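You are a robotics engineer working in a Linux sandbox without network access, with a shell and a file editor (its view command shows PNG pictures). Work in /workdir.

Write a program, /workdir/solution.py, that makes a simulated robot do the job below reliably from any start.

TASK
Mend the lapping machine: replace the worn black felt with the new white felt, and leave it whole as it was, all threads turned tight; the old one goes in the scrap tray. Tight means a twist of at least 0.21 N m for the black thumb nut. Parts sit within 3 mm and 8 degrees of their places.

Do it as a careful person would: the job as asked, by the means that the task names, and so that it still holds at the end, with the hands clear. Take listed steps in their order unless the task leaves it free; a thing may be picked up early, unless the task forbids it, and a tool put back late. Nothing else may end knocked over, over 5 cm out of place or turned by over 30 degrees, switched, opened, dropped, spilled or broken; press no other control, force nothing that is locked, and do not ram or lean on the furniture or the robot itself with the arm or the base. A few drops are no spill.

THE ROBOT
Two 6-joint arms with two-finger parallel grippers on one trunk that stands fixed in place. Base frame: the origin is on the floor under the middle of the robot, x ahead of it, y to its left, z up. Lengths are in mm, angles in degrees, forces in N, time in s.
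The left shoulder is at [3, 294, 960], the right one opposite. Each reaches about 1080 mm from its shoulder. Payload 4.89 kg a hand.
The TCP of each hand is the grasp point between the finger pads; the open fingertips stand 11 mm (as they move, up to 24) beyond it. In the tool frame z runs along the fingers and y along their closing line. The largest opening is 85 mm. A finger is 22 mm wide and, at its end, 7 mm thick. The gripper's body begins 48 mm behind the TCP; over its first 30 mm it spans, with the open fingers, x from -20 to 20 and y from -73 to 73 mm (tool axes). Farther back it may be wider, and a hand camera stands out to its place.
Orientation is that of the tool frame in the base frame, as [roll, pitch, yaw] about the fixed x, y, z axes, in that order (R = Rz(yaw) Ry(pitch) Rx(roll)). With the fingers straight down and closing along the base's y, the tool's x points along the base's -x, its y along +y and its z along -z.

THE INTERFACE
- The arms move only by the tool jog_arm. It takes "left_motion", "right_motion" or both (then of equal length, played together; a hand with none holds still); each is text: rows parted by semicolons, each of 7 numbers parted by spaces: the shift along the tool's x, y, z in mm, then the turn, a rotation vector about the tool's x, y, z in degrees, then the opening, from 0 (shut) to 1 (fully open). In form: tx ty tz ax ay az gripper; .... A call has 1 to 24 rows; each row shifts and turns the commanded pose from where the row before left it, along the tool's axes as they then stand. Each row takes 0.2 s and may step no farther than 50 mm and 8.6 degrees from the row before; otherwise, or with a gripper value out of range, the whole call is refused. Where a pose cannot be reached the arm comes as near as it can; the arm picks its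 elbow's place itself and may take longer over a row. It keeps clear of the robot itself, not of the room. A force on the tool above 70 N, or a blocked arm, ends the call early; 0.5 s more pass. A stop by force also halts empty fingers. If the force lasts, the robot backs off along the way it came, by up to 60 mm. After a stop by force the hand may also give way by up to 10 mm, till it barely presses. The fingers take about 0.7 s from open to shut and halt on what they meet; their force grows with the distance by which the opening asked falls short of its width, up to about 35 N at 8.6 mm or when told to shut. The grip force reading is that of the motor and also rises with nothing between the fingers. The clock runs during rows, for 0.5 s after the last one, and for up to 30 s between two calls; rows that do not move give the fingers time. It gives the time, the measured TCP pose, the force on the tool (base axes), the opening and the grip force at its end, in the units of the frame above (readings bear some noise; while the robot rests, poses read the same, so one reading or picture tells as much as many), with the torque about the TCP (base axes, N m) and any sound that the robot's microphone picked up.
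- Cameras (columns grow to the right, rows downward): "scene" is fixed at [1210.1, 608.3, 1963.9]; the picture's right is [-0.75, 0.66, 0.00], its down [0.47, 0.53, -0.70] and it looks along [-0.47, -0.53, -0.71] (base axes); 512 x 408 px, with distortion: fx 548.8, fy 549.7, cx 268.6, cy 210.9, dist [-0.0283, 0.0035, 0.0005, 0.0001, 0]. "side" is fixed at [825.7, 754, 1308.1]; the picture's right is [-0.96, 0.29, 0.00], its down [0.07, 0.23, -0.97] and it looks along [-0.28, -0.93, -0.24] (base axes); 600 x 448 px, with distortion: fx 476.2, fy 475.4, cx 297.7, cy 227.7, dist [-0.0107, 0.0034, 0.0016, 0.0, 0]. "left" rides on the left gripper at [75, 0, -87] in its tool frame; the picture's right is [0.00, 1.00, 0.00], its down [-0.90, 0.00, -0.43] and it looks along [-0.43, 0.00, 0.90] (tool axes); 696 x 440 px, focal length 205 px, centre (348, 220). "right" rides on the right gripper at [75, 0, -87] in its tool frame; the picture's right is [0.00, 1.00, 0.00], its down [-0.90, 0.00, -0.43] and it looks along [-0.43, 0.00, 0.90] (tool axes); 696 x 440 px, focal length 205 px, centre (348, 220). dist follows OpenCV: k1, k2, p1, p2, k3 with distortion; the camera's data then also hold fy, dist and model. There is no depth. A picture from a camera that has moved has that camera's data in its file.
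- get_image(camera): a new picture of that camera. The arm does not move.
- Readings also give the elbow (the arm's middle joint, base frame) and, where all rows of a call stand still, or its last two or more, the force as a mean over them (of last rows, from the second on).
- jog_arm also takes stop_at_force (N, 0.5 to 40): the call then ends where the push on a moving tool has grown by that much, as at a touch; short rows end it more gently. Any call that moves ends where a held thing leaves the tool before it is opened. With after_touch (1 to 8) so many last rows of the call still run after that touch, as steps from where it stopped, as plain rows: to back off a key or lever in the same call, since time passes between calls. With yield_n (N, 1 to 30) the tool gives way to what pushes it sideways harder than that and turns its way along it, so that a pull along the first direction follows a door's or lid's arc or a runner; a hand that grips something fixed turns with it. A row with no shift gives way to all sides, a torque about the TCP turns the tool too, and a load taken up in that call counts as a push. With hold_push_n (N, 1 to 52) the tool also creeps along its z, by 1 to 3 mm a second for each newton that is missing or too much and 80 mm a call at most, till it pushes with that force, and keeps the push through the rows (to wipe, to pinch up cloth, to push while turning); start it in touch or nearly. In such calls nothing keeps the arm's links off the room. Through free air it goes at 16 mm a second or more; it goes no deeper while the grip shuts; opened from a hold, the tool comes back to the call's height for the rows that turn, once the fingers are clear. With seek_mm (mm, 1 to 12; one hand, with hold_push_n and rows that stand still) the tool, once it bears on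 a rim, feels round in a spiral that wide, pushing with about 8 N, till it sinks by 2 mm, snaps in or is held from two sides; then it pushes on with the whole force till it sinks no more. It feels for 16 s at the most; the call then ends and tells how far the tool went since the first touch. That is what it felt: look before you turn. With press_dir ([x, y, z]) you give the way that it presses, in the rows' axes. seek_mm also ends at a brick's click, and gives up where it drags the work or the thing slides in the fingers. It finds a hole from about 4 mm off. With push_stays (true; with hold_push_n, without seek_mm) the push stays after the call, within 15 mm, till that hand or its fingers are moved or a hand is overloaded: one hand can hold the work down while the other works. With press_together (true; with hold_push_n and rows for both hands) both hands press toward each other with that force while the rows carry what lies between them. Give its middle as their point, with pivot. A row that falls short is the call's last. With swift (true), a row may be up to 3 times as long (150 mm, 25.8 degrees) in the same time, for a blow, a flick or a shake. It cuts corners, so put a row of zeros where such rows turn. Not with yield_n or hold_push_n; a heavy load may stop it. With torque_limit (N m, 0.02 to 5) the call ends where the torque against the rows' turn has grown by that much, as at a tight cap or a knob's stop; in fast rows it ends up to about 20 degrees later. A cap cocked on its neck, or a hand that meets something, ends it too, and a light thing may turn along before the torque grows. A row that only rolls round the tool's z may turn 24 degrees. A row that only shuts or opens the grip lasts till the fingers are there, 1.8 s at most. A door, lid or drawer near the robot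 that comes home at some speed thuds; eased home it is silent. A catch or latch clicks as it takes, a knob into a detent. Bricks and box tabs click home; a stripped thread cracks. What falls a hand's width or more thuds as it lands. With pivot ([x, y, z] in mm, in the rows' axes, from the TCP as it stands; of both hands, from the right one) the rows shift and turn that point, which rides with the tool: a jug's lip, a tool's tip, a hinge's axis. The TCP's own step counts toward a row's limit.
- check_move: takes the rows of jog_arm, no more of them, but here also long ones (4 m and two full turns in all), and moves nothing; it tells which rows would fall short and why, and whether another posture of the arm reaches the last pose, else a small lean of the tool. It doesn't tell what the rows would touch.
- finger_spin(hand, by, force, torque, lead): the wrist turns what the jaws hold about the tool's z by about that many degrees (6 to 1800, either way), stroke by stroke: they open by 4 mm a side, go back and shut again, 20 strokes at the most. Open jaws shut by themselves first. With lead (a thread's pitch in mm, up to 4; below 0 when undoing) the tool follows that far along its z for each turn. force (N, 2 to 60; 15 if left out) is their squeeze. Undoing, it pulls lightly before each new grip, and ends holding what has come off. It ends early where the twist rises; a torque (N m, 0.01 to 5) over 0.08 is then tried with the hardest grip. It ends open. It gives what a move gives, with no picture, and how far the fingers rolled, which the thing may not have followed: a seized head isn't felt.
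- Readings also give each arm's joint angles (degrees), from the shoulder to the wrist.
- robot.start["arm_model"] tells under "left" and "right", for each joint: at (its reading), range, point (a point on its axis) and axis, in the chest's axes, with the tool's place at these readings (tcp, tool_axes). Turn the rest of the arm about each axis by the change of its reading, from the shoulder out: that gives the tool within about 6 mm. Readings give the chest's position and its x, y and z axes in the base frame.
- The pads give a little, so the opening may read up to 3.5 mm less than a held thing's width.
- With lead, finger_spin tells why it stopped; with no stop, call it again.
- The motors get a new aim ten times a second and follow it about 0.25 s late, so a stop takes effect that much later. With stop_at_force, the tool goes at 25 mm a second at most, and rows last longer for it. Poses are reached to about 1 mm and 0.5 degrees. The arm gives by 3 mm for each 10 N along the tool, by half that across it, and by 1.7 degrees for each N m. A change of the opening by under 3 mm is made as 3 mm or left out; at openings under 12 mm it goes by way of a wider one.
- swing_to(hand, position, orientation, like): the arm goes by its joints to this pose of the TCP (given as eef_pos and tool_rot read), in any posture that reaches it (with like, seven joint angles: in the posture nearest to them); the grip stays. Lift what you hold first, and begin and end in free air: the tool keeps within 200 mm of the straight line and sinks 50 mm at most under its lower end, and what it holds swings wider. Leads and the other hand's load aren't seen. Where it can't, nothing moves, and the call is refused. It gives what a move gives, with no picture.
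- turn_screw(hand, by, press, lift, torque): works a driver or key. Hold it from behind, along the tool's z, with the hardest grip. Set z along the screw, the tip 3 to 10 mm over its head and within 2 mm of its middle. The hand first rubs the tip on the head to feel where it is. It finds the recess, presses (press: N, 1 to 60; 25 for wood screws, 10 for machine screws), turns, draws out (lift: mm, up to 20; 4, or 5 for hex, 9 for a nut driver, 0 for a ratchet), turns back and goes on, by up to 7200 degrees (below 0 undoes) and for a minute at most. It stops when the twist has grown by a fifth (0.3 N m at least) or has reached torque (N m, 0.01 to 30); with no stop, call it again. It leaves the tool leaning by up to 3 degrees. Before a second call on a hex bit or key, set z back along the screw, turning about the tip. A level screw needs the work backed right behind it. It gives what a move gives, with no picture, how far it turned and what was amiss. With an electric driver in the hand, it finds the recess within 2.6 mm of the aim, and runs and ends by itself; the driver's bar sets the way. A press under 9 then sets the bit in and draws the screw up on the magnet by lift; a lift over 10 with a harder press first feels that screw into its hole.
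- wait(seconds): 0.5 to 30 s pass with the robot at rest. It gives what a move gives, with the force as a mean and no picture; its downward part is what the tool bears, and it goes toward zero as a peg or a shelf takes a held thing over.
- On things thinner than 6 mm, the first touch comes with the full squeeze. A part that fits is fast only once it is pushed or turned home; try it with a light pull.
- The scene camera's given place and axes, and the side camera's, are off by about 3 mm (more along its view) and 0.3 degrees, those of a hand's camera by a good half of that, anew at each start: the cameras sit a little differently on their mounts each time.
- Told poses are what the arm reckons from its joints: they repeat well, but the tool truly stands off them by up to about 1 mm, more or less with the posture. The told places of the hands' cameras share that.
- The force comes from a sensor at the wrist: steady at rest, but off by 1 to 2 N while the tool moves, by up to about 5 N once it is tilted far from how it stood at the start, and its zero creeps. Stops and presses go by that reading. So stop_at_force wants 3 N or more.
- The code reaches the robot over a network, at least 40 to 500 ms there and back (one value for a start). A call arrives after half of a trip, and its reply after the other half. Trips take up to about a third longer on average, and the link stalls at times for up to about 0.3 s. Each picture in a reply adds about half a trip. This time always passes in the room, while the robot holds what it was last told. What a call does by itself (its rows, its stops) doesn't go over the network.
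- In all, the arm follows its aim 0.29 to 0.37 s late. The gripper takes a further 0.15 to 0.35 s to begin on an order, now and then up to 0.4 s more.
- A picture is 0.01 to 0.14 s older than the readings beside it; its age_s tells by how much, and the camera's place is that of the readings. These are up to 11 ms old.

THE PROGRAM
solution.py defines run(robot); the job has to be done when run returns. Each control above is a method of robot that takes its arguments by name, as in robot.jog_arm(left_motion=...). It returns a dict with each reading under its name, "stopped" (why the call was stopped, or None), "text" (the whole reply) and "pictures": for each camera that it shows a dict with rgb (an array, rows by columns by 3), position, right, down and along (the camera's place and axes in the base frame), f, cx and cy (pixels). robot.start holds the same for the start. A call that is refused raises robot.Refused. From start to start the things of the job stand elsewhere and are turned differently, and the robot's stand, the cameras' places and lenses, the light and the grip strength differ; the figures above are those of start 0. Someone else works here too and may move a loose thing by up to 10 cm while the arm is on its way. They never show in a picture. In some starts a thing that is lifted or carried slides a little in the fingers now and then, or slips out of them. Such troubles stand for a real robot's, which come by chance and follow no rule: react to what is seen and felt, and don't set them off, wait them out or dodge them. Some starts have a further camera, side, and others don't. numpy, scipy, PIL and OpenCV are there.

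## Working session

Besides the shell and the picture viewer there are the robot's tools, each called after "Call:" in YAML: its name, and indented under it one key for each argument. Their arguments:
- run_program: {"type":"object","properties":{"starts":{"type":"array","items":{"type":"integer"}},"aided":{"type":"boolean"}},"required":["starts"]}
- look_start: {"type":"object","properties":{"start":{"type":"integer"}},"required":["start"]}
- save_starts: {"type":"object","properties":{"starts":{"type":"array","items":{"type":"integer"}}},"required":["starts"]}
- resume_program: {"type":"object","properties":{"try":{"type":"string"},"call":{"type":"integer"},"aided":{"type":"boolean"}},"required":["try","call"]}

Start 0 reads:
time_s: 0.0
left_eef_pos: [363.5, 135.7, 1309.7]
left_tool_rot: [-179.9, 0.1, -179.8]
left_ft_force: [0.0, 0.0, 0.0]
left_moment: [0.0, 0.0, 0.0]
left_width: 85.1
left_finger_force: 0.1
left_joint angles: [24.3, -8.1, 0.0, 72.2, 64.3, 90.0, 24.5]
left_elbow: [3.1, 438.1, 1381.0]
right_eef_pos: [424.5, -211.2, 1267.5]
right_tool_rot: [-180.0, 0.0, 179.9]
right_ft_force: [0.0, 0.0, 0.0]
right_moment: [0.0, 0.0, 0.0]
right_width: 85.1
right_finger_force: 0.0
right_joint angles: [11.2, -9.7, 0.0, 80.2, 70.5, 90.0, 11.3]
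right_elbow: [-12.0, -427.2, 1379.1]
chest position: [0.2, -0.3, 960.0]
chest axes: [[1.0, -0.0002, 0.0], [0.0002, 1.0, 0.0], [0.0, 0.0, 1.0]]
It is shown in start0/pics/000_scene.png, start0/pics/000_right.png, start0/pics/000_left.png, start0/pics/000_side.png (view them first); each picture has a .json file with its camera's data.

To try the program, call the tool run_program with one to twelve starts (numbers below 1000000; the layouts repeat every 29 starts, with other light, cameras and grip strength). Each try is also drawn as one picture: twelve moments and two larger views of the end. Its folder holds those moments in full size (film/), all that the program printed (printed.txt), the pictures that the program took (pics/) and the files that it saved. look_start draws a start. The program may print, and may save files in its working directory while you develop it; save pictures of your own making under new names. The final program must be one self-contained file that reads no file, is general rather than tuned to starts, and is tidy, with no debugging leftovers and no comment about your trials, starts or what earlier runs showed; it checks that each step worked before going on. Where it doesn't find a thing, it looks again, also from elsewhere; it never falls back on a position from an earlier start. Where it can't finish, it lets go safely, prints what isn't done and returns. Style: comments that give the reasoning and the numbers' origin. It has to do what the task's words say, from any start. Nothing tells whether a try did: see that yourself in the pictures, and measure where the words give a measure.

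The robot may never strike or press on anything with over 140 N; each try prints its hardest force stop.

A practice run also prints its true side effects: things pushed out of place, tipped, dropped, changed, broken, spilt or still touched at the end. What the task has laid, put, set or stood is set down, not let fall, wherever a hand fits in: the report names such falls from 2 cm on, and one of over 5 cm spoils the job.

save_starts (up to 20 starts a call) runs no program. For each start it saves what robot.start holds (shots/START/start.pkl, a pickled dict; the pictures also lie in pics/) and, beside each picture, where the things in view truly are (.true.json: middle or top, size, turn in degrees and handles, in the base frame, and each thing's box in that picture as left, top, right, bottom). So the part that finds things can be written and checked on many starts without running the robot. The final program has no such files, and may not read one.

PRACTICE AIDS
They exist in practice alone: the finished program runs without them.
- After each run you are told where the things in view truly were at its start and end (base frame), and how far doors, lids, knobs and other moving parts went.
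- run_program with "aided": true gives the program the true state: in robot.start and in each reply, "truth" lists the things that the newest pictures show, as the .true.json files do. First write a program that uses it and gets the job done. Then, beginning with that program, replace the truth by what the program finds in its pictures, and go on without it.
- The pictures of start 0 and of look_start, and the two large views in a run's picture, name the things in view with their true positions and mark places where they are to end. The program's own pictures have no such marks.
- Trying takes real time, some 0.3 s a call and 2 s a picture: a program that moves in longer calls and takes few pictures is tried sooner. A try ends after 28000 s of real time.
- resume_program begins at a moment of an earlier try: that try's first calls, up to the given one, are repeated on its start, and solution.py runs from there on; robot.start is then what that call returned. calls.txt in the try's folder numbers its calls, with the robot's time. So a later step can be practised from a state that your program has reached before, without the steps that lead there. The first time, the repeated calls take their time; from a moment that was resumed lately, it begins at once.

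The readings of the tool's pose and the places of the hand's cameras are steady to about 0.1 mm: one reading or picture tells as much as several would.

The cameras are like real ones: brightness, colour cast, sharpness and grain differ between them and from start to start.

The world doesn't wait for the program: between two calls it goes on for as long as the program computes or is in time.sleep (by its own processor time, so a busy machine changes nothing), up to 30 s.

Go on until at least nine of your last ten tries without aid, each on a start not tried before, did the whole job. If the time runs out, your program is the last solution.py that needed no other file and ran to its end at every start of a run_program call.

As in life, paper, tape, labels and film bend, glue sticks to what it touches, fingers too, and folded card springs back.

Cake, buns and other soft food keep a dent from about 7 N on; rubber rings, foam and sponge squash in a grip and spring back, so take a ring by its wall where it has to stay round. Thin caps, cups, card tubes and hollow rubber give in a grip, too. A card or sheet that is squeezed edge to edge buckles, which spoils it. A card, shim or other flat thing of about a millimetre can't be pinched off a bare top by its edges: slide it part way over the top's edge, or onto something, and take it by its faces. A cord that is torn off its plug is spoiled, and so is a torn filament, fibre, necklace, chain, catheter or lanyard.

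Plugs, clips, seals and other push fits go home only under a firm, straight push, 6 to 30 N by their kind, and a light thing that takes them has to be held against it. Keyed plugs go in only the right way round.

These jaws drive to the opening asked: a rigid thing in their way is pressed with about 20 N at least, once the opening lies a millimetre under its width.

```bash
cd /workdir; ls -laR . | head -50; cat start0/pics/*.json; nproc; free -g; python3 -c "import cv2, numpy, scipy; print(cv2.__version__, numpy.__version__, scipy.__version__)"
```

```text
.:
total 16
drwxr-xr-x  4 agent agent 4096 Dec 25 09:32 .
drwxr-xr-x 22 root  root  4096 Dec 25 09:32 ..
drwxr-xr-x  2 agent agent 4096 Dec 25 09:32 pics
drwxr-xr-x  3 agent agent 4096 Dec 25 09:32 start0

./pics:
total 8
drwxr-xr-x 2 agent agent 4096 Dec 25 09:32 .
drwxr-xr-x 4 agent agent 4096 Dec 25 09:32 ..

./start0:
total 12
drwxr-xr-x 3 agent agent 4096 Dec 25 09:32 .
drwxr-xr-x 4 agent agent 4096 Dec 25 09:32 ..
drwxr-xr-x 2 agent agent 4096 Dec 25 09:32 pics

./start0/pics:
total 1500
drwxr-xr-x 2 agent agent   4096 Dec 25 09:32 .
drwxr-xr-x 3 agent agent   4096 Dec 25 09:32 ..
-rw-r--r-- 1 agent agent    193 Jan  1  1970 000_left.json
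-rw-r--r-- 1 agent agent 452144 Jan  1  1970 000_left.png
-rw-r--r-- 1 agent agent    191 Jan  1  1970 000_right.json
-rw-r--r-- 1 agent agent 412378 Jan  1  1970 000_right.png
-rw-r--r-- 1 agent agent    275 Jan  1  1970 000_scene.json
-rw-r--r-- 1 agent agent 279313 Jan  1  1970 000_scene.png
-rw-r--r-- 1 agent agent    271 Jan  1  1970 000_side.json
-rw-r--r-- 1 agent agent 359182 Jan  1  1970 000_side.png
{"position": [288.6, 135.3, 1396.0], "right": [-0.0031, 1.0, -0.0006], "down": [0.9022, 0.003, 0.4313], "along": [0.4313, 0.0007, -0.9022], "f": 205.4, "cx": 348.0, "cy": 220.0, "age_s": 0.018}{"position": [350.1, -211.4, 1354.8], "right": [0.0012, 1.0, 0.0017], "down": [0.903, -0.0018, 0.4295], "along": [0.4295, 0.001, -0.903], "f": 205.4, "cx": 348.0, "cy": 220.0, "age_s": 0.026}{"position": [1210.1, 608.3, 1963.9], "right": [-0.7476, 0.6642, 0.0], "down": [0.4728, 0.5321, -0.7024], "along": [-0.4666, -0.5251, -0.7118], "f": 548.8, "cx": 268.6, "cy": 210.9, "fy": 549.7, "dist": [-0.0283, 0.0035, 0.0005, 0.0001, 0], "model": "radial", "age_s": 0.097}{"position": [825.7, 754.0, 1308.1], "right": [-0.9575, 0.2883, 0.0], "down": [0.0684, 0.2272, -0.9714], "along": [-0.2801, -0.9302, -0.2373], "f": 476.2, "cx": 297.7, "cy": 227.7, "fy": 475.4, "dist": [-0.0107, 0.0034, 0.0016, 0.0, 0], "model": "radial", "age_s": 0.084}2
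               total        used        free      shared  buff/cache   available
Mem:               3           0           3           0           0           3
Swap:              0           0           0
4.12.0 2.3.5 1.16.1
```

View /workdir/start0/pics/000_scene.png

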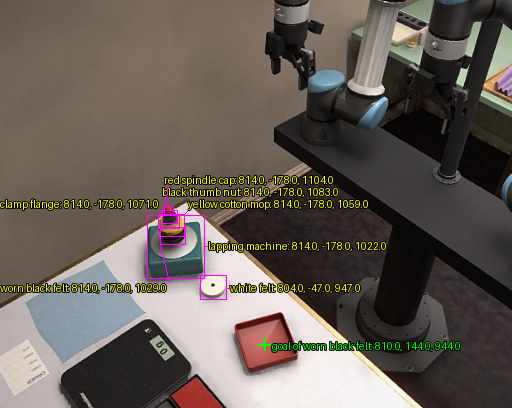

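View /workdir/start0/pics/000_right.png

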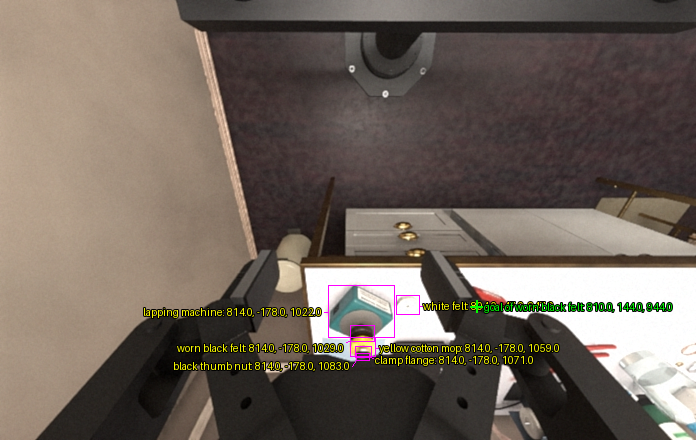

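View /workdir/start0/pics/000_left.png

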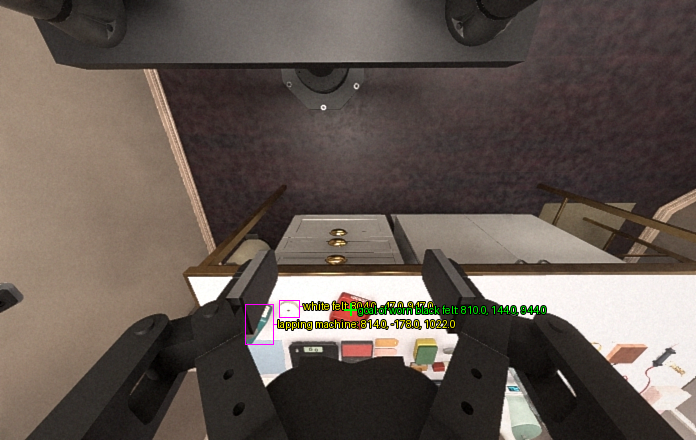

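View /workdir/start0/pics/000_side.png

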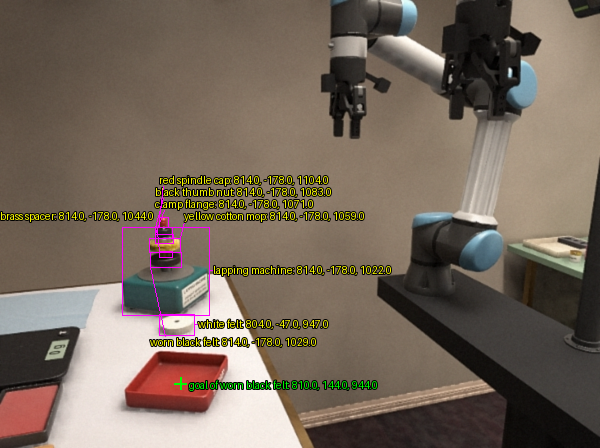

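Call:
save_starts:
  starts: [0,1,2,3,4,5,6,7,8,9,10,11,12,13,14,15,16,17,18,19]

```text
shots/0: start.pkl, pics/000_scene.true.json, pics/000_right.true.json, pics/000_left.true.json, pics/000_side.true.json
shots/1: start.pkl, pics/000_scene.true.json, pics/000_right.true.json, pics/000_left.true.json, pics/000_side.true.json
shots/2: start.pkl, pics/000_scene.true.json, pics/000_right.true.json, pics/000_left.true.json, pics/000_side.true.json
shots/3: start.pkl, pics/000_scene.true.json, pics/000_right.true.json, pics/000_left.true.json, pics/000_side.true.json
shots/4: start.pkl, pics/000_scene.true.json, pics/000_right.true.json, pics/000_left.true.json, pics/000_side.true.json
shots/5: start.pkl, pics/000_scene.true.json, pics/000_right.true.json, pics/000_left.true.json, pics/000_side.true.json
shots/6: start.pkl, pics/000_scene.true.json, pics/000_right.true.json, pics/000_left.true.json, pics/000_side.true.json
shots/7: start.pkl, pics/000_scene.true.json, pics/000_right.true.json, pics/000_left.true.json, pics/000_side.true.json
shots/8: start.pkl, pics/000_scene.true.json, pics/000_right.true.json, pics/000_left.true.json, pics/000_side.true.json
shots/9: start.pkl, pics/000_scene.true.json, pics/000_right.true.json, pics/000_left.true.json, pics/000_side.true.json
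shots/10: start.pkl, pics/000_scene.true.json, pics/000_right.true.json, pics/000_left.true.json, pics/000_side.true.json
shots/11: start.pkl, pics/000_scene.true.json, pics/000_right.true.json, pics/000_left.true.json, pics/000_side.true.json
shots/12: start.pkl, pics/000_scene.true.json, pics/000_right.true.json, pics/000_left.true.json, pics/000_side.true.json
shots/13: start.pkl, pics/000_scene.true.json, pics/000_right.true.json, pics/000_left.true.json, pics/000_side.true.json
shots/14: start.pkl, pics/000_scene.true.json, pics/000_right.true.json, pics/000_left.true.json, pics/000_side.true.json
shots/15: start.pkl, pics/000_scene.true.json, pics/000_right.true.json, pics/000_left.true.json, pics/000_side.true.json
shots/16: start.pkl, pics/000_scene.true.json, pics/000_right.true.json, pics/000_left.true.json, pics/000_side.true.json
shots/17: start.pkl, pics/000_scene.true.json, pics/000_right.true.json, pics/000_left.true.json, pics/000_side.true.json
shots/18: start.pkl, pics/000_scene.true.json, pics/000_right.true.json, pics/000_left.true.json, pics/000_side.true.json
shots/19: start.pkl, pics/000_scene.true.json, pics/000_right.true.json, pics/000_left.true.json, pics/000_side.true.json
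```

```bash
cd /workdir; ls shots/0 shots/0/pics; cat shots/0/pics/000_side.true.json; echo; python3 -c "
import pickle
d=pickle.load(open('shots/0/start.pkl','rb'))
for k,v in d.items():
    if k!='pictures': print(k, v)
print({k:list(v.keys()) for k,v in d['pictures'].items()})
"
```

```text
shots/0:
pics
start.pkl

shots/0/pics:
000_left.json
000_left.png
000_left.true.json
000_right.json
000_right.png
000_right.true.json
000_scene.json
000_scene.png
000_scene.true.json
000_side.json
000_side.png
000_side.true.json
{"time_s": 0.0, "things": [{"name": "lapping machine", "centre": [814.0, -178.0, 1022.0], "size": [125.0, 125.0, 164.0], "yaw": -123.0, "tilt": 0, "foot_top_z": [940.0, 1104.0], "box": [122, 227, 209, 315]}, {"name": "white felt", "centre": [804.0, -47.0, 947.0], "size": [58.0, 58.0, 14.0], "yaw": -108.0, "tilt": 0, "foot_top_z": [940.0, 954.0], "box": [159, 314, 194, 335]}, {"name": "brass spacer", "centre": [814.0, -178.0, 1044.0], "size": [24.0, 24.0, 16.0], "yaw": -123.0, "tilt": 0, "foot_top_z": [1036.0, 1052.0], "box": [159, 251, 172, 257]}, {"name": "yellow cotton mop", "centre": [814.0, -178.0, 1059.0], "size": [58.0, 58.0, 14.0], "yaw": -123.0, "tilt": 0, "foot_top_z": [1052.0, 1066.0], "box": [149, 238, 180, 252]}, {"name": "clamp flange", "centre": [814.0, -178.0, 1071.0], "size": [36.0, 36.0, 10.0], "yaw": -123.0, "tilt": 0, "foot_top_z": [1066.0, 1076.0], "box": [155, 234, 173, 243]}, {"name": "black thumb nut", "centre": [814.0, -178.0, 1083.0], "size": [30.0, 30.0, 15.0], "yaw": -123.0, "tilt": 0, "foot_top_z": [1076.0, 1091.0], "box": [155, 227, 172, 238]}, {"name": "red spindle cap", "centre": [814.0, -178.0, 1104.0], "size": [16.0, 16.0, 17.0], "yaw": -123.0, "tilt": 0, "foot_top_z": [1096.0, 1113.0], "box": [159, 217, 168, 227]}, {"name":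 "worn black felt", "centre": [814.0, -178.0, 1029.0], "size": [58.0, 58.0, 14.0], "yaw": -123.0, "tilt": 0, "foot_top_z": [1022.0, 1036.0], "box": [150, 252, 181, 267]}, {"name": "scrap tray", "top": [810.0, 144.0, 944.0], "size": [100.0, 100.0], "yaw": -114.0}]}
stopped None
text time_s: 0.0
left_eef_pos: [363.5, 135.7, 1309.7]
left_tool_rot: [-179.9, 0.1, -179.8]
left_ft_force: [0.0, 0.0, 0.0]
left_moment: [0.0, 0.0, 0.0]
left_width: 85.1
left_finger_force: 0.1
left_joint angles: [24.3, -8.1, 0.0, 72.2, 64.3, 90.0, 24.5]
left_elbow: [3.1, 438.1, 1381.0]
right_eef_pos: [424.5, -211.2, 1267.5]
right_tool_rot: [-180.0, 0.0, 179.9]
right_ft_force: [0.0, 0.0, 0.0]
right_moment: [0.0, 0.0, 0.0]
right_width: 85.1
right_finger_force: 0.0
right_joint angles: [11.2, -9.7, 0.0, 80.2, 70.5, 90.0, 11.3]
right_elbow: [-12.0, -427.2, 1379.1]
chest position: [0.2, -0.3, 960.0]
chest axes: [[1.0, -0.0002, 0.0], [0.0002, 1.0, 0.0], [0.0, 0.0, 1.0]]
time_s 0.0
left_eef_pos [363.5, 135.7, 1309.7]
left_tool_rot [-179.9, 0.1, -179.8]
left_ft_force [0.0, 0.0, 0.0]
left_moment [0.0, 0.0, 0.0]
left_width 85.1
left_finger_force 0.1
left_joint angles [24.3, -8.1, 0.0, 72.2, 64.3, 90.0, 24.5]
left_elbow [3.1, 438.1, 1381.0]
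right_eef_pos [424.5, -211.2, 1267.5]
right_tool_rot [-180.0, 0.0, 179.9]
right_ft_force [0.0, 0.0, 0.0]
right_moment [0.0, 0.0, 0.0]
right_width 85.1
right_finger_force 0.0
right_joint angles [11.2, -9.7, 0.0, 80.2, 70.5, 90.0, 11.3]
right_elbow [-12.0, -427.2, 1379.1]
chest position [0.2, -0.3, 960.0]
chest axes [[1.0, -0.0002, 0.0], [0.0002, 1.0, 0.0], [0.0, 0.0, 1.0]]
arm_model {'left': {'at': [24.29, -8.06, 0.0, 72.24, 64.28, 89.96, 24.47], 'range': [[-170.0, 170.0], [-95.0, 112.0], [0.0, 0.0], [2.0, 164.0], [-66.0, 273.0], [-170.0, 170.0], [-175.0, 175.0]], 'point': [[60.0, 420.0, 0.0], [3.2, 294.2, 0.0], [3.2, 294.2, 0.0], [2.8, 438.1, 420.8], [324.4, 293.0, 591.6], [272.2, 177.2, 591.6], [363.5, 136.0, 491.7]], 'axis': [[0.0, 0.0, -1.0], [0.4113, 0.9115, 0.0], [0.0, 0.0, 0.0], [0.4113, 0.9115, 0.0], [-0.4113, -0.9115, 0.0], [0.9115, -0.4113, 0.0018], [-0.0013, 0.0014, 1.0]], 'slides': [False, False, False, False, False, False, False], 'tcp': [363.7, 135.8, 349.7], 'tool_axes': [[-1.0, -0.0032, -0.0013], [-0.0032, 1.0, -0.0014], [0.0013, -0.0014, -1.0]]}, 'right': {'at': [11.2, -9.68, 0.0, 80.22, 70.52, 89.95, 11.26], 'range': [[-170.0, 170.0], [-95.0, 112.0], [0.0, 0.0], [2.0, 164.0], [-66.0, 273.0], [-170.0, 170.0], [-175.0, 175.0]], 'point': [[60.0, -420.0, 0.0], [33.2, -284.6, 0.0], [33.2, -284.6, 0.0], [-11.5, -427.0, 418.9], [351.1, -355.2, 549.6], [326.4, -230.7, 549.6], [424.5, -211.2, 449.5]], 'axis': [[0.0, 0.0, 1.0], [-0.1942, 0.981, 0.0], [0.0, 0.0, 0.0], [-0.1942, 0.981, 0.0], [0.1942, -0.981, 0.0], [-0.981, -0.1942, 0.0004], [-0.0005, 0.0007, -1.0]], 'slides': [False, False, False, False, False, False, False], 'tcp': [424.4, -211.1, 307.5], 'tool_axes': [[-1.0, 0.001, 0.0005], [0.001, 1.0, 0.0007], [-0.0005, 0.0007, -1.0]]}}
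{'scene': ['position', 'right', 'down', 'along', 'f', 'cx', 'cy', 'fy', 'dist', 'model', 'age_s', 'rgb'], 'right': ['position', 'right', 'down', 'along', 'f', 'cx', 'cy', 'age_s', 'rgb'], 'left': ['position', 'right', 'down', 'along', 'f', 'cx', 'cy', 'age_s', 'rgb'], 'side': ['position', 'right', 'down', 'along', 'f', 'cx', 'cy', 'fy', 'dist', 'model', 'age_s', 'rgb']}
```

Call:
save_starts:
  starts: [20,21,22,23,24,25,26,27,28,29,30,31,32,33,34,35,36,37,38,39]

```text
shots/20: start.pkl, pics/000_scene.true.json, pics/000_right.true.json, pics/000_left.true.json, pics/000_side.true.json
shots/21: start.pkl, pics/000_scene.true.json, pics/000_right.true.json, pics/000_left.true.json, pics/000_side.true.json
shots/22: start.pkl, pics/000_scene.true.json, pics/000_right.true.json, pics/000_left.true.json, pics/000_side.true.json
shots/23: start.pkl, pics/000_scene.true.json, pics/000_right.true.json, pics/000_left.true.json, pics/000_side.true.json
shots/24: start.pkl, pics/000_scene.true.json, pics/000_right.true.json, pics/000_left.true.json, pics/000_side.true.json
shots/25: start.pkl, pics/000_scene.true.json, pics/000_right.true.json, pics/000_left.true.json, pics/000_side.true.json
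shots/26: start.pkl, pics/000_scene.true.json, pics/000_right.true.json, pics/000_left.true.json, pics/000_side.true.json
shots/27: start.pkl, pics/000_scene.true.json, pics/000_right.true.json, pics/000_left.true.json, pics/000_side.true.json
shots/28: start.pkl, pics/000_scene.true.json, pics/000_right.true.json, pics/000_left.true.json, pics/000_side.true.json
shots/29: start.pkl, pics/000_scene.true.json, pics/000_right.true.json, pics/000_left.true.json, pics/000_side.true.json
shots/30: start.pkl, pics/000_scene.true.json, pics/000_right.true.json, pics/000_left.true.json, pics/000_side.true.json
shots/31: start.pkl, pics/000_scene.true.json, pics/000_right.true.json, pics/000_left.true.json, pics/000_side.true.json
shots/32: start.pkl, pics/000_scene.true.json, pics/000_right.true.json, pics/000_left.true.json, pics/000_side.true.json
shots/33: start.pkl, pics/000_scene.true.json, pics/000_right.true.json, pics/000_left.true.json, pics/000_side.true.json
shots/34: start.pkl, pics/000_scene.true.json, pics/000_right.true.json, pics/000_left.true.json, pics/000_side.true.json
shots/35: start.pkl, pics/000_scene.true.json, pics/000_right.true.json, pics/000_left.true.json, pics/000_side.true.json
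shots/36: start.pkl, pics/000_scene.true.json, pics/000_right.true.json, pics/000_left.true.json, pics/000_side.true.json
shots/37: start.pkl, pics/000_scene.true.json, pics/000_right.true.json, pics/000_left.true.json, pics/000_side.true.json
shots/38: start.pkl, pics/000_scene.true.json, pics/000_right.true.json, pics/000_left.true.json, pics/000_side.true.json
shots/39: start.pkl, pics/000_scene.true.json, pics/000_right.true.json, pics/000_left.true.json, pics/000_side.true.json
```

```bash
cd /workdir; cat > dump.py <<'E'
import json,glob,pickle,sys,os
for s in range(40):
    if not os.path.exists(f'shots/{s}'): continue
    T={}
    for f in glob.glob(f'shots/{s}/pics/*.true.json'):
        for t in json.load(open(f))['things']: T[t['name']]=t
    d=pickle.load(open(f'shots/{s}/start.pkl','rb'))
    print('==',s,list(d['pictures']), d['chest position'], d['left_eef_pos'], d['right_eef_pos'], d['pictures']['scene']['position'])
    for n,t in sorted(T.items(), key=lambda x:(x[1].get('centre') or x[1]['top'])[2]):
        print('   ',n,t.get('centre') or t['top'],t['size'],t['yaw'],t.get('foot_top_z'))
E
python3 dump.py | head -230
```

```text
== 0 ['scene', 'right', 'left', 'side'] [0.2, -0.3, 960.0] [363.5, 135.7, 1309.7] [424.5, -211.2, 1267.5] [1210.1  608.3 1963.9]
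    scrap tray [810.0, 144.0, 944.0] [100.0, 100.0] -114.0 None
    white felt [804.0, -47.0, 947.0] [58.0, 58.0, 14.0] -108.0 [940.0, 954.0]
    lapping machine [814.0, -178.0, 1022.0] [125.0, 125.0, 164.0] -123.0 [940.0, 1104.0]
    worn black felt [814.0, -178.0, 1029.0] [58.0, 58.0, 14.0] -123.0 [1022.0, 1036.0]
    brass spacer [814.0, -178.0, 1044.0] [24.0, 24.0, 16.0] -123.0 [1036.0, 1052.0]
    yellow cotton mop [814.0, -178.0, 1059.0] [58.0, 58.0, 14.0] -123.0 [1052.0, 1066.0]
    clamp flange [814.0, -178.0, 1071.0] [36.0, 36.0, 10.0] -123.0 [1066.0, 1076.0]
    black thumb nut [814.0, -178.0, 1083.0] [30.0, 30.0, 15.0] -123.0 [1076.0, 1091.0]
    red spindle cap [814.0, -178.0, 1104.0] [16.0, 16.0, 17.0] -123.0 [1096.0, 1113.0]
== 1 ['scene', 'right', 'left', 'side'] [0.1, 0.0, 959.9] [383.1, 62.2, 1305.8] [424.9, -211.1, 1268.0] [1145.4   59.9 1705.3]
    scrap tray [655.0, 132.0, 944.0] [100.0, 100.0] -80.0 None
    white felt [693.0, -40.0, 947.0] [58.0, 58.0, 14.0] -99.0 [940.0, 954.0]
    lapping machine [700.0, -189.0, 1022.0] [125.0, 125.0, 164.0] -120.0 [940.0, 1104.0]
    worn black felt [700.0, -189.0, 1029.0] [58.0, 58.0, 14.0] -120.0 [1022.0, 1036.0]
    brass spacer [700.0, -189.0, 1044.0] [24.0, 24.0, 16.0] -120.0 [1036.0, 1052.0]
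    yellow cotton mop [700.0, -189.0, 1059.0] [58.0, 58.0, 14.0] -120.0 [1052.0, 1066.0]
    clamp flange [700.0, -189.0, 1071.0] [36.0, 36.0, 10.0] -120.0 [1066.0, 1076.0]
    black thumb nut [700.0, -189.0, 1083.0] [30.0, 30.0, 15.0] -120.0 [1076.0, 1091.0]
    red spindle cap [700.0, -189.0, 1104.0] [16.0, 16.0, 17.0] -120.0 [1096.0, 1113.0]
== 2 ['scene', 'right', 'left', 'side'] [0.0, 0.1, 960.0] [355.2, 156.1, 1334.8] [349.9, -168.2, 1320.1] [ 911.5  441.2 1753.5]
    scrap tray [725.0, 196.0, 944.0] [100.0, 100.0] -84.0 None
    white felt [685.0, 72.0, 947.0] [58.0, 58.0, 14.0] -98.0 [940.0, 954.0]
    lapping machine [665.0, -58.0, 1022.0] [125.0, 125.0, 164.0] -107.0 [940.0, 1104.0]
    worn black felt [665.0, -58.0, 1029.0] [58.0, 58.0, 14.0] -107.0 [1022.0, 1036.0]
    brass spacer [665.0, -58.0, 1044.0] [24.0, 24.0, 16.0] -107.0 [1036.0, 1052.0]
    yellow cotton mop [665.0, -58.0, 1059.0] [58.0, 58.0, 14.0] -107.0 [1052.0, 1066.0]
    clamp flange [665.0, -58.0, 1071.0] [36.0, 36.0, 10.0] -107.0 [1066.0, 1076.0]
    black thumb nut [665.0, -58.0, 1083.0] [30.0, 30.0, 15.0] -107.0 [1076.0, 1091.0]
    red spindle cap [665.0, -58.0, 1104.0] [16.0, 16.0, 17.0] -107.0 [1096.0, 1113.0]
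== 3 ['scene', 'right', 'left', 'side'] [-0.0, 0.0, 960.1] [382.5, 66.7, 1267.9] [336.8, -192.5, 1304.8] [ 653.6 -611.8 1807.7]
    scrap tray [760.0, 87.0, 944.0] [100.0, 100.0] -92.0 None
    white felt [806.0, -46.0, 947.0] [58.0, 58.0, 14.0] -83.0 [940.0, 954.0]
    lapping machine [832.0, -235.0, 1022.0] [125.0, 125.0, 164.0] -72.0 [940.0, 1104.0]
    worn black felt [832.0, -235.0, 1029.0] [58.0, 58.0, 14.0] -72.0 [1022.0, 1036.0]
    brass spacer [832.0, -235.0, 1044.0] [24.0, 24.0, 16.0] -72.0 [1036.0, 1052.0]
    yellow cotton mop [832.0, -235.0, 1059.0] [58.0, 58.0, 14.0] -72.0 [1052.0, 1066.0]
    clamp flange [832.0, -235.0, 1071.0] [36.0, 36.0, 10.0] -72.0 [1066.0, 1076.0]
    black thumb nut [832.0, -235.0, 1083.0] [30.0, 30.0, 15.0] -72.0 [1076.0, 1091.0]
    red spindle cap [832.0, -235.0, 1104.0] [16.0, 16.0, 17.0] -72.0 [1096.0, 1113.0]
== 4 ['scene', 'right', 'left', 'side'] [0.0, 0.0, 959.9] [367.8, 123.1, 1267.5] [469.6, -306.7, 1268.0] [1256.3   40.3 1625.2]
    scrap tray [747.0, 147.0, 944.0] [100.0, 100.0] -164.0 None
    white felt [745.0, 10.0, 947.0] [58.0, 58.0, 14.0] -90.0 [940.0, 954.0]
    lapping machine [715.0, -191.0, 1022.0] [125.0, 125.0, 164.0] -95.0 [940.0, 1104.0]
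    worn black felt [715.0, -191.0, 1029.0] [58.0, 58.0, 14.0] -95.0 [1022.0, 1036.0]
    brass spacer [715.0, -191.0, 1044.0] [24.0, 24.0, 16.0] -95.0 [1036.0, 1052.0]
    yellow cotton mop [715.0, -191.0, 1059.0] [58.0, 58.0, 14.0] -95.0 [1052.0, 1066.0]
    clamp flange [715.0, -191.0, 1071.0] [36.0, 36.0, 10.0] -95.0 [1066.0, 1076.0]
    black thumb nut [715.0, -191.0, 1083.0] [30.0, 30.0, 15.0] -95.0 [1076.0, 1091.0]
    red spindle cap [715.0, -191.0, 1104.0] [16.0, 16.0, 17.0] -95.0 [1096.0, 1113.0]
== 5 ['scene', 'right', 'left', 'side'] [0.0, -0.0, 959.9] [370.8, 114.3, 1267.7] [406.3, -244.6, 1267.9] [1013.8  522.4 1617.4]
    scrap tray [806.0, 140.0, 944.0] [100.0, 100.0] -114.0 None
    white felt [759.0, 14.0, 947.0] [58.0, 58.0, 14.0] -99.0 [940.0, 954.0]
    lapping machine [786.0, -173.0, 1022.0] [125.0, 125.0, 164.0] -118.0 [940.0, 1104.0]
    worn black felt [786.0, -173.0, 1029.0] [58.0, 58.0, 14.0] -118.0 [1022.0, 1036.0]
    brass spacer [786.0, -173.0, 1044.0] [24.0, 24.0, 16.0] -118.0 [1036.0, 1052.0]
    yellow cotton mop [786.0, -173.0, 1059.0] [58.0, 58.0, 14.0] -118.0 [1052.0, 1066.0]
    clamp flange [786.0, -173.0, 1071.0] [36.0, 36.0, 10.0] -118.0 [1066.0, 1076.0]
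    black thumb nut [786.0, -173.0, 1083.0] [30.0, 30.0, 15.0] -118.0 [1076.0, 1091.0]
    red spindle cap [786.0, -173.0, 1104.0] [16.0, 16.0, 17.0] -118.0 [1096.0, 1113.0]
== 6 ['scene', 'right', 'left', 'side'] [-0.1, 0.0, 960.0] [364.6, 133.4, 1267.8] [342.0, -184.0, 1289.3] [1169.   237.8 1723.2]
    scrap tray [749.0, 158.0, 944.0] [100.0, 100.0] -84.0 None
    white felt [724.0, 9.0, 947.0] [58.0, 58.0, 14.0] -81.0 [940.0, 954.0]
    lapping machine [812.0, -168.0, 1022.0] [125.0, 125.0, 164.0] -65.0 [940.0, 1104.0]
    worn black felt [812.0, -168.0, 1029.0] [58.0, 58.0, 14.0] -65.0 [1022.0, 1036.0]
    brass spacer [812.0, -168.0, 1044.0] [24.0, 24.0, 16.0] -65.0 [1036.0, 1052.0]
    yellow cotton mop [812.0, -168.0, 1059.0] [58.0, 58.0, 14.0] -65.0 [1052.0, 1066.0]
    clamp flange [812.0, -168.0, 1071.0] [36.0, 36.0, 10.0] -65.0 [1066.0, 1076.0]
    black thumb nut [812.0, -168.0, 1083.0] [30.0, 30.0, 15.0] -65.0 [1076.0, 1091.0]
    red spindle cap [812.0, -168.0, 1104.0] [16.0, 16.0, 17.0] -65.0 [1096.0, 1113.0]
== 7 ['scene', 'right', 'left', 'side'] [0.1, 0.1, 960.0] [372.9, 107.6, 1295.5] [401.8, -251.1, 1267.9] [1060.7  163.9 1756. ]
    scrap tray [714.0, 134.0, 944.0] [100.0, 100.0] 89.0 None
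    white felt [656.0, 7.0, 947.0] [58.0, 58.0, 14.0] -92.0 [940.0, 954.0]
    lapping machine [635.0, -202.0, 1022.0] [125.0, 125.0, 164.0] -100.0 [940.0, 1104.0]
    worn black felt [635.0, -202.0, 1029.0] [58.0, 58.0, 14.0] -100.0 [1022.0, 1036.0]
    brass spacer [635.0, -202.0, 1044.0] [24.0, 24.0, 16.0] -100.0 [1036.0, 1052.0]
    yellow cotton mop [635.0, -202.0, 1059.0] [58.0, 58.0, 14.0] -100.0 [1052.0, 1066.0]
    clamp flange [635.0, -202.0, 1071.0] [36.0, 36.0, 10.0] -100.0 [1066.0, 1076.0]
    black thumb nut [635.0, -202.0, 1083.0] [30.0, 30.0, 15.0] -100.0 [1076.0, 1091.0]
    red spindle cap [635.0, -202.0, 1104.0] [16.0, 16.0, 17.0] -100.0 [1096.0, 1113.0]
== 8 ['scene', 'right', 'left', 'side'] [0.0, -0.3, 960.1] [370.6, 115.4, 1310.3] [474.6, -298.2, 1267.0] [1047.   485.8 2101.5]
    scrap tray [692.0, 172.0, 944.0] [100.0, 100.0] -71.0 None
    white felt [676.0, -2.0, 947.0] [58.0, 58.0, 14.0] -73.0 [940.0, 954.0]
    lapping machine [739.0, -130.0, 1022.0] [125.0, 125.0, 164.0] -90.0 [940.0, 1104.0]
    worn black felt [739.0, -130.0, 1029.0] [58.0, 58.0, 14.0] -90.0 [1022.0, 1036.0]
    brass spacer [739.0, -130.0, 1044.0] [24.0, 24.0, 16.0] -90.0 [1036.0, 1052.0]
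    yellow cotton mop [739.0, -130.0, 1059.0] [58.0, 58.0, 14.0] -90.0 [1052.0, 1066.0]
    clamp flange [739.0, -130.0, 1071.0] [36.0, 36.0, 10.0] -90.0 [1066.0, 1076.0]
    black thumb nut [739.0, -130.0, 1083.0] [30.0, 30.0, 15.0] -90.0 [1076.0, 1091.0]
    red spindle cap [739.0, -130.0, 1104.0] [16.0, 16.0, 17.0] -90.0 [1096.0, 1113.0]
== 9 ['scene', 'right', 'left', 'side'] [-0.1, -0.1, 960.0] [386.8, 29.1, 1267.7] [460.2, -319.5, 1266.9] [ 649.4  505.7 1623.9]
    scrap tray [831.0, -72.0, 944.0] [100.0, 100.0] -94.0 None
    white felt [745.0, -40.0, 947.0] [58.0, 58.0, 14.0] -90.0 [940.0, 954.0]
    lapping machine [733.0, -224.0, 1022.0] [125.0, 125.0, 164.0] -69.0 [940.0, 1104.0]
    worn black felt [733.0, -224.0, 1029.0] [58.0, 58.0, 14.0] -69.0 [1022.0, 1036.0]
    brass spacer [733.0, -224.0, 1044.0] [24.0, 24.0, 16.0] -69.0 [1036.0, 1052.0]
    yellow cotton mop [733.0, -224.0, 1059.0] [58.0, 58.0, 14.0] -69.0 [1052.0, 1066.0]
    clamp flange [733.0, -224.0, 1071.0] [36.0, 36.0, 10.0] -69.0 [1066.0, 1076.0]
    black thumb nut [733.0, -224.0, 1083.0] [30.0, 30.0, 15.0] -69.0 [1076.0, 1091.0]
    red spindle cap [733.0, -224.0, 1104.0] [16.0, 16.0, 17.0] -69.0 [1096.0, 1113.0]
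== 10 ['scene', 'right', 'left', 'side'] [-0.0, 0.1, 960.0] [364.8, 132.6, 1325.8] [344.9, -179.3, 1300.3] [ 950.3  618.3 1589.3]
    scrap tray [865.0, 91.0, 944.0] [100.0, 100.0] -60.0 None
    white felt [852.0, -43.0, 947.0] [58.0, 58.0, 14.0] -119.0 [940.0, 954.0]
    lapping machine [797.0, -137.0, 1022.0] [125.0, 125.0, 164.0] -107.0 [940.0, 1104.0]
    worn black felt [797.0, -137.0, 1029.0] [58.0, 58.0, 14.0] -107.0 [1022.0, 1036.0]
    brass spacer [797.0, -137.0, 1044.0] [24.0, 24.0, 16.0] -107.0 [1036.0, 1052.0]
    yellow cotton mop [797.0, -137.0, 1059.0] [58.0, 58.0, 14.0] -107.0 [1052.0, 1066.0]
    clamp flange [797.0, -137.0, 1071.0] [36.0, 36.0, 10.0] -107.0 [1066.0, 1076.0]
    black thumb nut [797.0, -137.0, 1083.0] [30.0, 30.0, 15.0] -107.0 [1076.0, 1091.0]
    red spindle cap [797.0, -137.0, 1104.0] [16.0, 16.0, 17.0] -107.0 [1096.0, 1113.0]
== 11 ['scene', 'right', 'left', 'side'] [0.1, -0.0, 960.1] [375.8, 97.5, 1291.5] [380.6, -283.0, 1362.4] [ 530.4  450.5 1793.3]
    scrap tray [724.0, 114.0, 944.0] [100.0, 100.0] -93.0 None
    white felt [697.0, -1.0, 947.0] [58.0, 58.0, 14.0] -105.0 [940.0, 954.0]
    lapping machine [652.0, -186.0, 1022.0] [125.0, 125.0, 164.0] -104.0 [940.0, 1104.0]
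    worn black felt [652.0, -186.0, 1029.0] [58.0, 58.0, 14.0] -104.0 [1022.0, 1036.0]
    brass spacer [652.0, -186.0, 1044.0] [24.0, 24.0, 16.0] -104.0 [1036.0, 1052.0]
    yellow cotton mop [652.0, -186.0, 1059.0] [58.0, 58.0, 14.0] -104.0 [1052.0, 1066.0]
    clamp flange [652.0, -186.0, 1071.0] [36.0, 36.0, 10.0] -104.0 [1066.0, 1076.0]
    black thumb nut [652.0, -186.0, 1083.0] [30.0, 30.0, 15.0] -104.0 [1076.0, 1091.0]
    red spindle cap [652.0, -186.0, 1104.0] [16.0, 16.0, 17.0] -104.0 [1096.0, 1113.0]
== 12 ['scene', 'right', 'left', 'side'] [-0.0, -0.1, 960.0] [365.5, 130.0, 1267.9] [355.3, -155.9, 1346.6] [ 578.3  609.2 1763.5]
    white felt [584.0, 70.0, 947.0] [58.0, 58.0, 14.0] -64.0 [940.0, 954.0]
    scrap tray [646.0, 262.0, 952.0] [110.0, 110.0, 24.0] -85.0 [940.0, 964.0]
    lapping machine [631.0, -57.0, 1022.0] [125.0, 125.0, 164.0] -65.0 [940.0, 1104.0]
    worn black felt [631.0, -57.0, 1029.0] [58.0, 58.0, 14.0] -65.0 [1022.0, 1036.0]
    brass spacer [631.0, -57.0, 1044.0] [24.0, 24.0, 16.0] -65.0 [1036.0, 1052.0]
    yellow cotton mop [631.0, -57.0, 1059.0] [58.0, 58.0, 14.0] -65.0 [1052.0, 1066.0]
    clamp flange [631.0, -57.0, 1071.0] [36.0, 36.0, 10.0] -65.0 [1066.0, 1076.0]
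    black thumb nut [631.0, -57.0, 1083.0] [30.0, 30.0, 15.0] -65.0 [1076.0, 1091.0]
    red spindle cap [631.0, -57.0, 1104.0] [16.0, 16.0, 17.0] -65.0 [1096.0, 1113.0]
== 13 ['scene', 'right', 'left', 'side'] [-0.1, 0.1, 959.9] [377.1, 93.1, 1305.9] [434.8, -354.1, 1290.5] [ 751.9  497.8 1609.2]
    scrap tray [647.0, 52.0, 944.0] [100.0, 100.0] -93.0 None
    white felt [644.0, -82.0, 947.0] [58.0, 58.0, 14.0] -83.0 [940.0, 954.0]
    lapping machine [710.0, -209.0, 1022.0] [125.0, 125.0, 164.0] -71.0 [940.0, 1104.0]
    worn black felt [710.0, -209.0, 1029.0] [58.0, 58.0, 14.0] -71.0 [1022.0, 1036.0]
    brass spacer [710.0, -209.0, 1044.0] [24.0, 24.0, 16.0] -71.0 [1036.0, 1052.0]
    yellow cotton mop [710.0, -209.0, 1059.0] [58.0, 58.0, 14.0] -71.0 [1052.0, 1066.0]
    clamp flange [710.0, -209.0, 1071.0] [36.0, 36.0, 10.0] -71.0 [1066.0, 1076.0]
    black thumb nut [710.0, -209.0, 1083.0] [30.0, 30.0, 15.0] -71.0 [1076.0, 1091.0]
    red spindle cap [710.0, -209.0, 1104.0] [16.0, 16.0, 17.0] -71.0 [1096.0, 1113.0]
== 14 ['scene', 'right', 'left', 'side'] [-0.1, 0.0, 960.1] [384.2, 57.0, 1327.8] [405.2, -246.3, 1289.2] [1089.9  176.9 1703.5]
    scrap tray [693.0, 101.0, 944.0] [100.0, 100.0] -89.0 None
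    white felt [744.0, -18.0, 947.0] [58.0, 58.0, 14.0] -112.0 [940.0, 954.0]
    lapping machine [667.0, -183.0, 1022.0] [125.0, 125.0, 164.0] -124.0 [940.0, 1104.0]
    worn black felt [667.0, -183.0, 1029.0] [58.0, 58.0, 14.0] -124.0 [1022.0, 1036.0]
    brass spacer [667.0, -183.0, 1044.0] [24.0, 24.0, 16.0] -124.0 [1036.0, 1052.0]
    yellow cotton mop [667.0, -183.0, 1059.0] [58.0, 58.0, 14.0] -124.0 [1052.0, 1066.0]
    clamp flange [667.0, -183.0, 1071.0] [36.0, 36.0, 10.0] -124.0 [1066.0, 1076.0]
    black thumb nut [667.0, -183.0, 1083.0] [30.0, 30.0, 15.0] -124.0 [1076.0, 1091.0]
    red spindle cap [667.0, -183.0, 1104.0] [16.0, 16.0, 17.0] -124.0 [1096.0, 1113.0]
== 15 ['scene', 'right', 'left', 'side'] [0.1, 0.0, 959.9] [378.3, 86.4, 1335.8] [429.0, -201.9, 1267.6] [ 907.1  321.3 1821.8]
    scrap tray [785.0, 113.0, 944.0] [100.0, 100.0] 47.0 None
    white felt [763.0, 19.0, 947.0] [58.0, 58.0, 14.0] -96.0 [940.0, 954.0]
    lapping machine [784.0, -176.0, 1022.0] [125.0, 125.0, 164.0] -82.0 [940.0, 1104.0]
    worn black felt [784.0, -176.0, 1029.0] [58.0, 58.0, 14.0] -82.0 [1022.0, 1036.0]
    brass spacer [784.0, -176.0, 1044.0] [24.0, 24.0, 16.0] -82.0 [1036.0, 1052.0]
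    yellow cotton mop [784.0, -176.0, 1059.0] [58.0, 58.0, 14.0] -82.0 [1052.0, 1066.0]
    clamp flange [784.0, -176.0, 1071.0] [36.0, 36.0, 10.0] -82.0 [1066.0, 1076.0]
    black thumb nut [784.0, -176.0, 1083.0] [30.0, 30.0, 15.0] -82.0 [1076.0, 1091.0]
    red spindle cap [784.0, -176.0, 1104.0] [16.0, 16.0, 17.0] -82.0 [1096.0, 1113.0]
== 16 ['scene', 'right', 'left', 'side'] [0.0, 0.1, 960.0] [430.7, 197.8, 1267.6] [375.6, -97.2, 1298.5] [ 847.3  498.6 1803.4]
    scrap tray [808.0, 187.0, 944.0] [100.0, 100.0] 98.0 None
    white felt [669.0, 196.0, 947.0] [58.0, 58.0, 14.0] -88.0 [940.0, 954.0]
    lapping machine [721.0, 6.0, 1022.0] [125.0, 125.0, 164.0] -83.0 [940.0, 1104.0]
    worn black felt [721.0, 6.0, 1029.0] [58.0, 58.0, 14.0] -83.0 [1022.0, 1036.0]
    brass spacer [721.0, 6.0, 1044.0] [24.0, 24.0, 16.0] -83.0 [1036.0, 1052.0]
    yellow cotton mop [721.0, 6.0, 1059.0] [58.0, 58.0, 14.0] -83.0 [1052.0, 1066.0]
    clamp flange [721.0, 6.0, 1071.0] [36.0, 36.0, 10.0] -83.0 [1066.0, 1076.0]
    black thumb nut [721.0, 6.0, 1083.0] [30.0, 30.0, 15.0] -83.0 [1076.0, 1091.0]
    red spindle cap [721.0, 6.0, 1104.0] [16.0, 16.0, 17.0] -83.0 [1096.0, 1113.0]
== 17 ['scene', 'right', 'left', 'side'] [0.1, 0.1, 960.2] [354.7, 157.2, 1290.4] [359.5, -146.4, 1333.5] [1200.8  -55.1 1703.9]
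    scrap tray [787.0, 163.0, 944.0] [100.0, 100.0] -86.0 None
    white felt [810.0, 21.0, 947.0] [58.0, 58.0, 14.0] -120.0 [940.0, 954.0]
    lapping machine [789.0, -139.0, 1022.0] [125.0, 125.0, 164.0] -101.0 [940.0, 1104.0]
    worn black felt [789.0, -139.0, 1029.0] [58.0, 58.0, 14.0] -101.0 [1022.0, 1036.0]
    brass spacer [789.0, -139.0, 1044.0] [24.0, 24.0, 16.0] -101.0 [1036.0, 1052.0]
    yellow cotton mop [789.0, -139.0, 1059.0] [58.0, 58.0, 14.0] -101.0 [1052.0, 1066.0]
    clamp flange [789.0, -139.0, 1071.0] [36.0, 36.0, 10.0] -101.0 [1066.0, 1076.0]
    black thumb nut [789.0, -139.0, 1083.0] [30.0, 30.0, 15.0] -101.0 [1076.0, 1091.0]
    red spindle cap [789.0, -139.0, 1104.0] [16.0, 16.0, 17.0] -101.0 [1096.0, 1113.0]
== 18 ['scene', 'right', 'left', 'side'] [0.1, -0.0, 960.0] [368.6, 122.2, 1267.9] [427.4, -205.8, 1267.1] [ 741.5 -624.6 1648.4]
    scrap tray [761.0, 145.0, 944.0] [100.0, 100.0] -100.0 None
    white felt [768.0, 14.0, 947.0] [58.0, 58.0, 14.0] -107.0 [940.0, 954.0]
    lapping machine [693.0, -148.0, 1022.0] [125.0, 125.0, 164.0] -113.0 [940.0, 1104.0]
    worn black felt [693.0, -148.0, 1029.0] [58.0, 58.0, 14.0] -113.0 [1022.0, 1036.0]
    brass spacer [693.0, -148.0, 1044.0] [24.0, 24.0, 16.0] -113.0 [1036.0, 1052.0]
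    yellow cotton mop [693.0, -148.0, 1059.0] [58.0, 58.0, 14.0] -113.0 [1052.0, 1066.0]
    clamp flange [693.0, -148.0, 1071.0] [36.0, 36.0, 10.0] -113.0 [1066.0, 1076.0]
    black thumb nut [693.0, -148.0, 1083.0] [30.0, 30.0, 15.0] -113.0 [1076.0, 1091.0]
    red spindle cap [693.0, -148.0, 1104.0] [16.0, 16.0, 17.0] -113.0 [1096.0, 1113.0]
== 19 ['scene', 'right', 'left', 'side'] [0.0, 0.2, 960.0] [357.9, 150.2, 1333.7] [407.3, -242.0, 1291.5] [ 846.3  546.5 1732.1]
    scrap tray [822.0, 159.0, 944.0] [100.0, 100.0] -119.0 None
    white felt [757.0, -22.0, 947.0] [58.0, 58.0, 14.0] -89.0 [940.0, 954.0]
    lapping machine [795.0, -148.0, 1022.0] [125.0, 125.0, 164.0] -61.0 [940.0, 1104.0]
    worn black felt [795.0, -148.0, 1029.0] [58.0, 58.0, 14.0] -61.0 [1022.0, 1036.0]
    brass spacer [795.0, -148.0, 1044.0] [24.0, 24.0, 16.0] -61.0 [1036.0, 1052.0]
    yellow cotton mop [795.0, -148.0, 1059.0] [58.0, 58.0, 14.0] -61.0 [1052.0, 1066.0]
    clamp flange [795.0, -148.0, 1071.0] [36.0, 36.0, 10.0] -61.0 [1066.0, 1076.0]
    black thumb nut [795.0, -148.0, 1083.0] [30.0, 30.0, 15.0] -61.0 [1076.0, 1091.0]
    red spindle cap [795.0, -148.0, 1104.0] [16.0, 16.0, 17.0] -61.0 [1096.0, 1113.0]
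== 20 ['scene', 'right', 'left', 'side'] [-0.1, 0.0, 960.0] [377.7, 92.0, 1268.2] [339.6, -188.5, 1314.3] [ 765.5 -671.8 1670.8]
    scrap tray [730.0, 64.0, 944.0] [100.0, 100.0] -98.0 None
    white felt [653.0, -61.0, 947.0] [58.0, 58.0, 14.0] -73.0 [940.0, 954.0]
    lapping machine [743.0, -226.0, 1022.0] [125.0, 125.0, 164.0] -65.0 [940.0, 1104.0]
    worn black felt [743.0, -226.0, 1029.0] [58.0, 58.0, 14.0] -65.0 [1022.0, 1036.0]
    brass spacer [743.0, -226.0, 1044.0] [24.0, 24.0, 16.0] -65.0 [1036.0, 1052.0]
    yellow cotton mop [743.0, -226.0, 1059.0] [58.0, 58.0, 14.0] -65.0 [1052.0, 1066.0]
    clamp flange [743.0, -226.0, 1071.0] [36.0, 36.0, 10.0] -65.0 [1066.0, 1076.0]
    black thumb nut [743.0, -226.0, 1083.0] [30.0, 30.0, 15.0] -65.0 [1076.0, 1091.0]
    red spindle cap [743.0, -226.0, 1104.0] [16.0, 16.0, 17.0] -65.0 [1096.0, 1113.0]
== 21 ['scene', 'right', 'left', 'side'] [0.1, -0.0, 959.9] [380.3, 77.7, 1293.1] [353.9, -159.2, 1332.9] [ 974.4  326.4 1794. ]
    scrap tray [759.0, 166.0, 944.0] [100.0, 100.0] -71.0 None
    white felt [742.0, 8.0, 947.0] [58.0, 58.0, 14.0] -110.0 [940.0, 954.0]
    lapping machine [756.0, -164.0, 1022.0] [125.0, 125.0, 164.0] -117.0 [940.0, 1104.0]
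    worn black felt [756.0, -164.0, 1029.0] [58.0, 58.0, 14.0] -117.0 [1022.0, 1036.0]
    brass spacer [756.0, -164.0, 1044.0] [24.0, 24.0, 16.0] -117.0 [1036.0, 1052.0]
    yellow cotton mop [756.0, -164.0, 1059.0] [58.0, 58.0, 14.0] -117.0 [1052.0, 1066.0]
    clamp flange [756.0, -164.0, 1071.0] [36.0, 36.0, 10.0] -117.0 [1066.0, 1076.0]
    black thumb nut [756.0, -164.0, 1083.0] [30.0, 30.0, 15.0] -117.0 [1076.0, 1091.0]
    red spindle cap [756.0, -164.0, 1104.0] [16.0, 16.0, 17.0] -117.0 [1096.0, 1113.0]
== 22 ['scene', 'right', 'left', 'side'] [0.1, -0.1, 959.9] [381.8, 72.4, 1267.6] [474.2, -300.1, 1268.0] [ 938.7 -573.2 1708.1]
    scrap tray [795.0, 94.0, 944.0] [100.0, 100.0] -75.0 None
    white felt [689.0, -44.0, 947.0] [58.0, 58.0, 14.0] -92.0 [940.0, 954.0]
    lapping machine [748.0, -224.0, 1022.0] [125.0, 125.0, 164.0] -84.0 [940.0, 1104.0]
    worn black felt [748.0, -224.0, 1029.0] [58.0, 58.0, 14.0] -84.0 [1022.0, 1036.0]
    brass spacer [748.0, -224.0, 1044.0] [24.0, 24.0, 16.0] -84.0 [1036.0, 1052.0]
    yellow cotton mop [748.0, -224.0, 1059.0] [58.0, 58.0, 14.0] -84.0 [1052.0, 1066.0]
    clamp flange [748.0, -224.0, 1071.0] [36.0, 36.0, 10.0] -84.0 [1066.0, 1076.0]
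    black thumb nut [748.0, -224.0, 1083.0] [30.0, 30.0, 15.0] -84.0 [1076.0, 1091.0]
    red spindle cap [748.0, -224.0, 1104.0] [16.0, 16.0, 17.0] -84.0 [1096.0, 1113.0]Traceback (most recent call last):
  File "/workdir/dump.py", line 10, in <module>
    print('   ',n,t.get('centre') or t['top'],t['size'],t['yaw'],t.get('foot_top_z'))
    ~~~~~^^^^^^^^^^^^^^^^^^^^^^^^^^^^^^^^^^^^^^^^^^^^^^^^^^^^^^^^^^^^^^^^^^^^^^^^^^^^
BrokenPipeError: [Errno 32] Broken pipe
```

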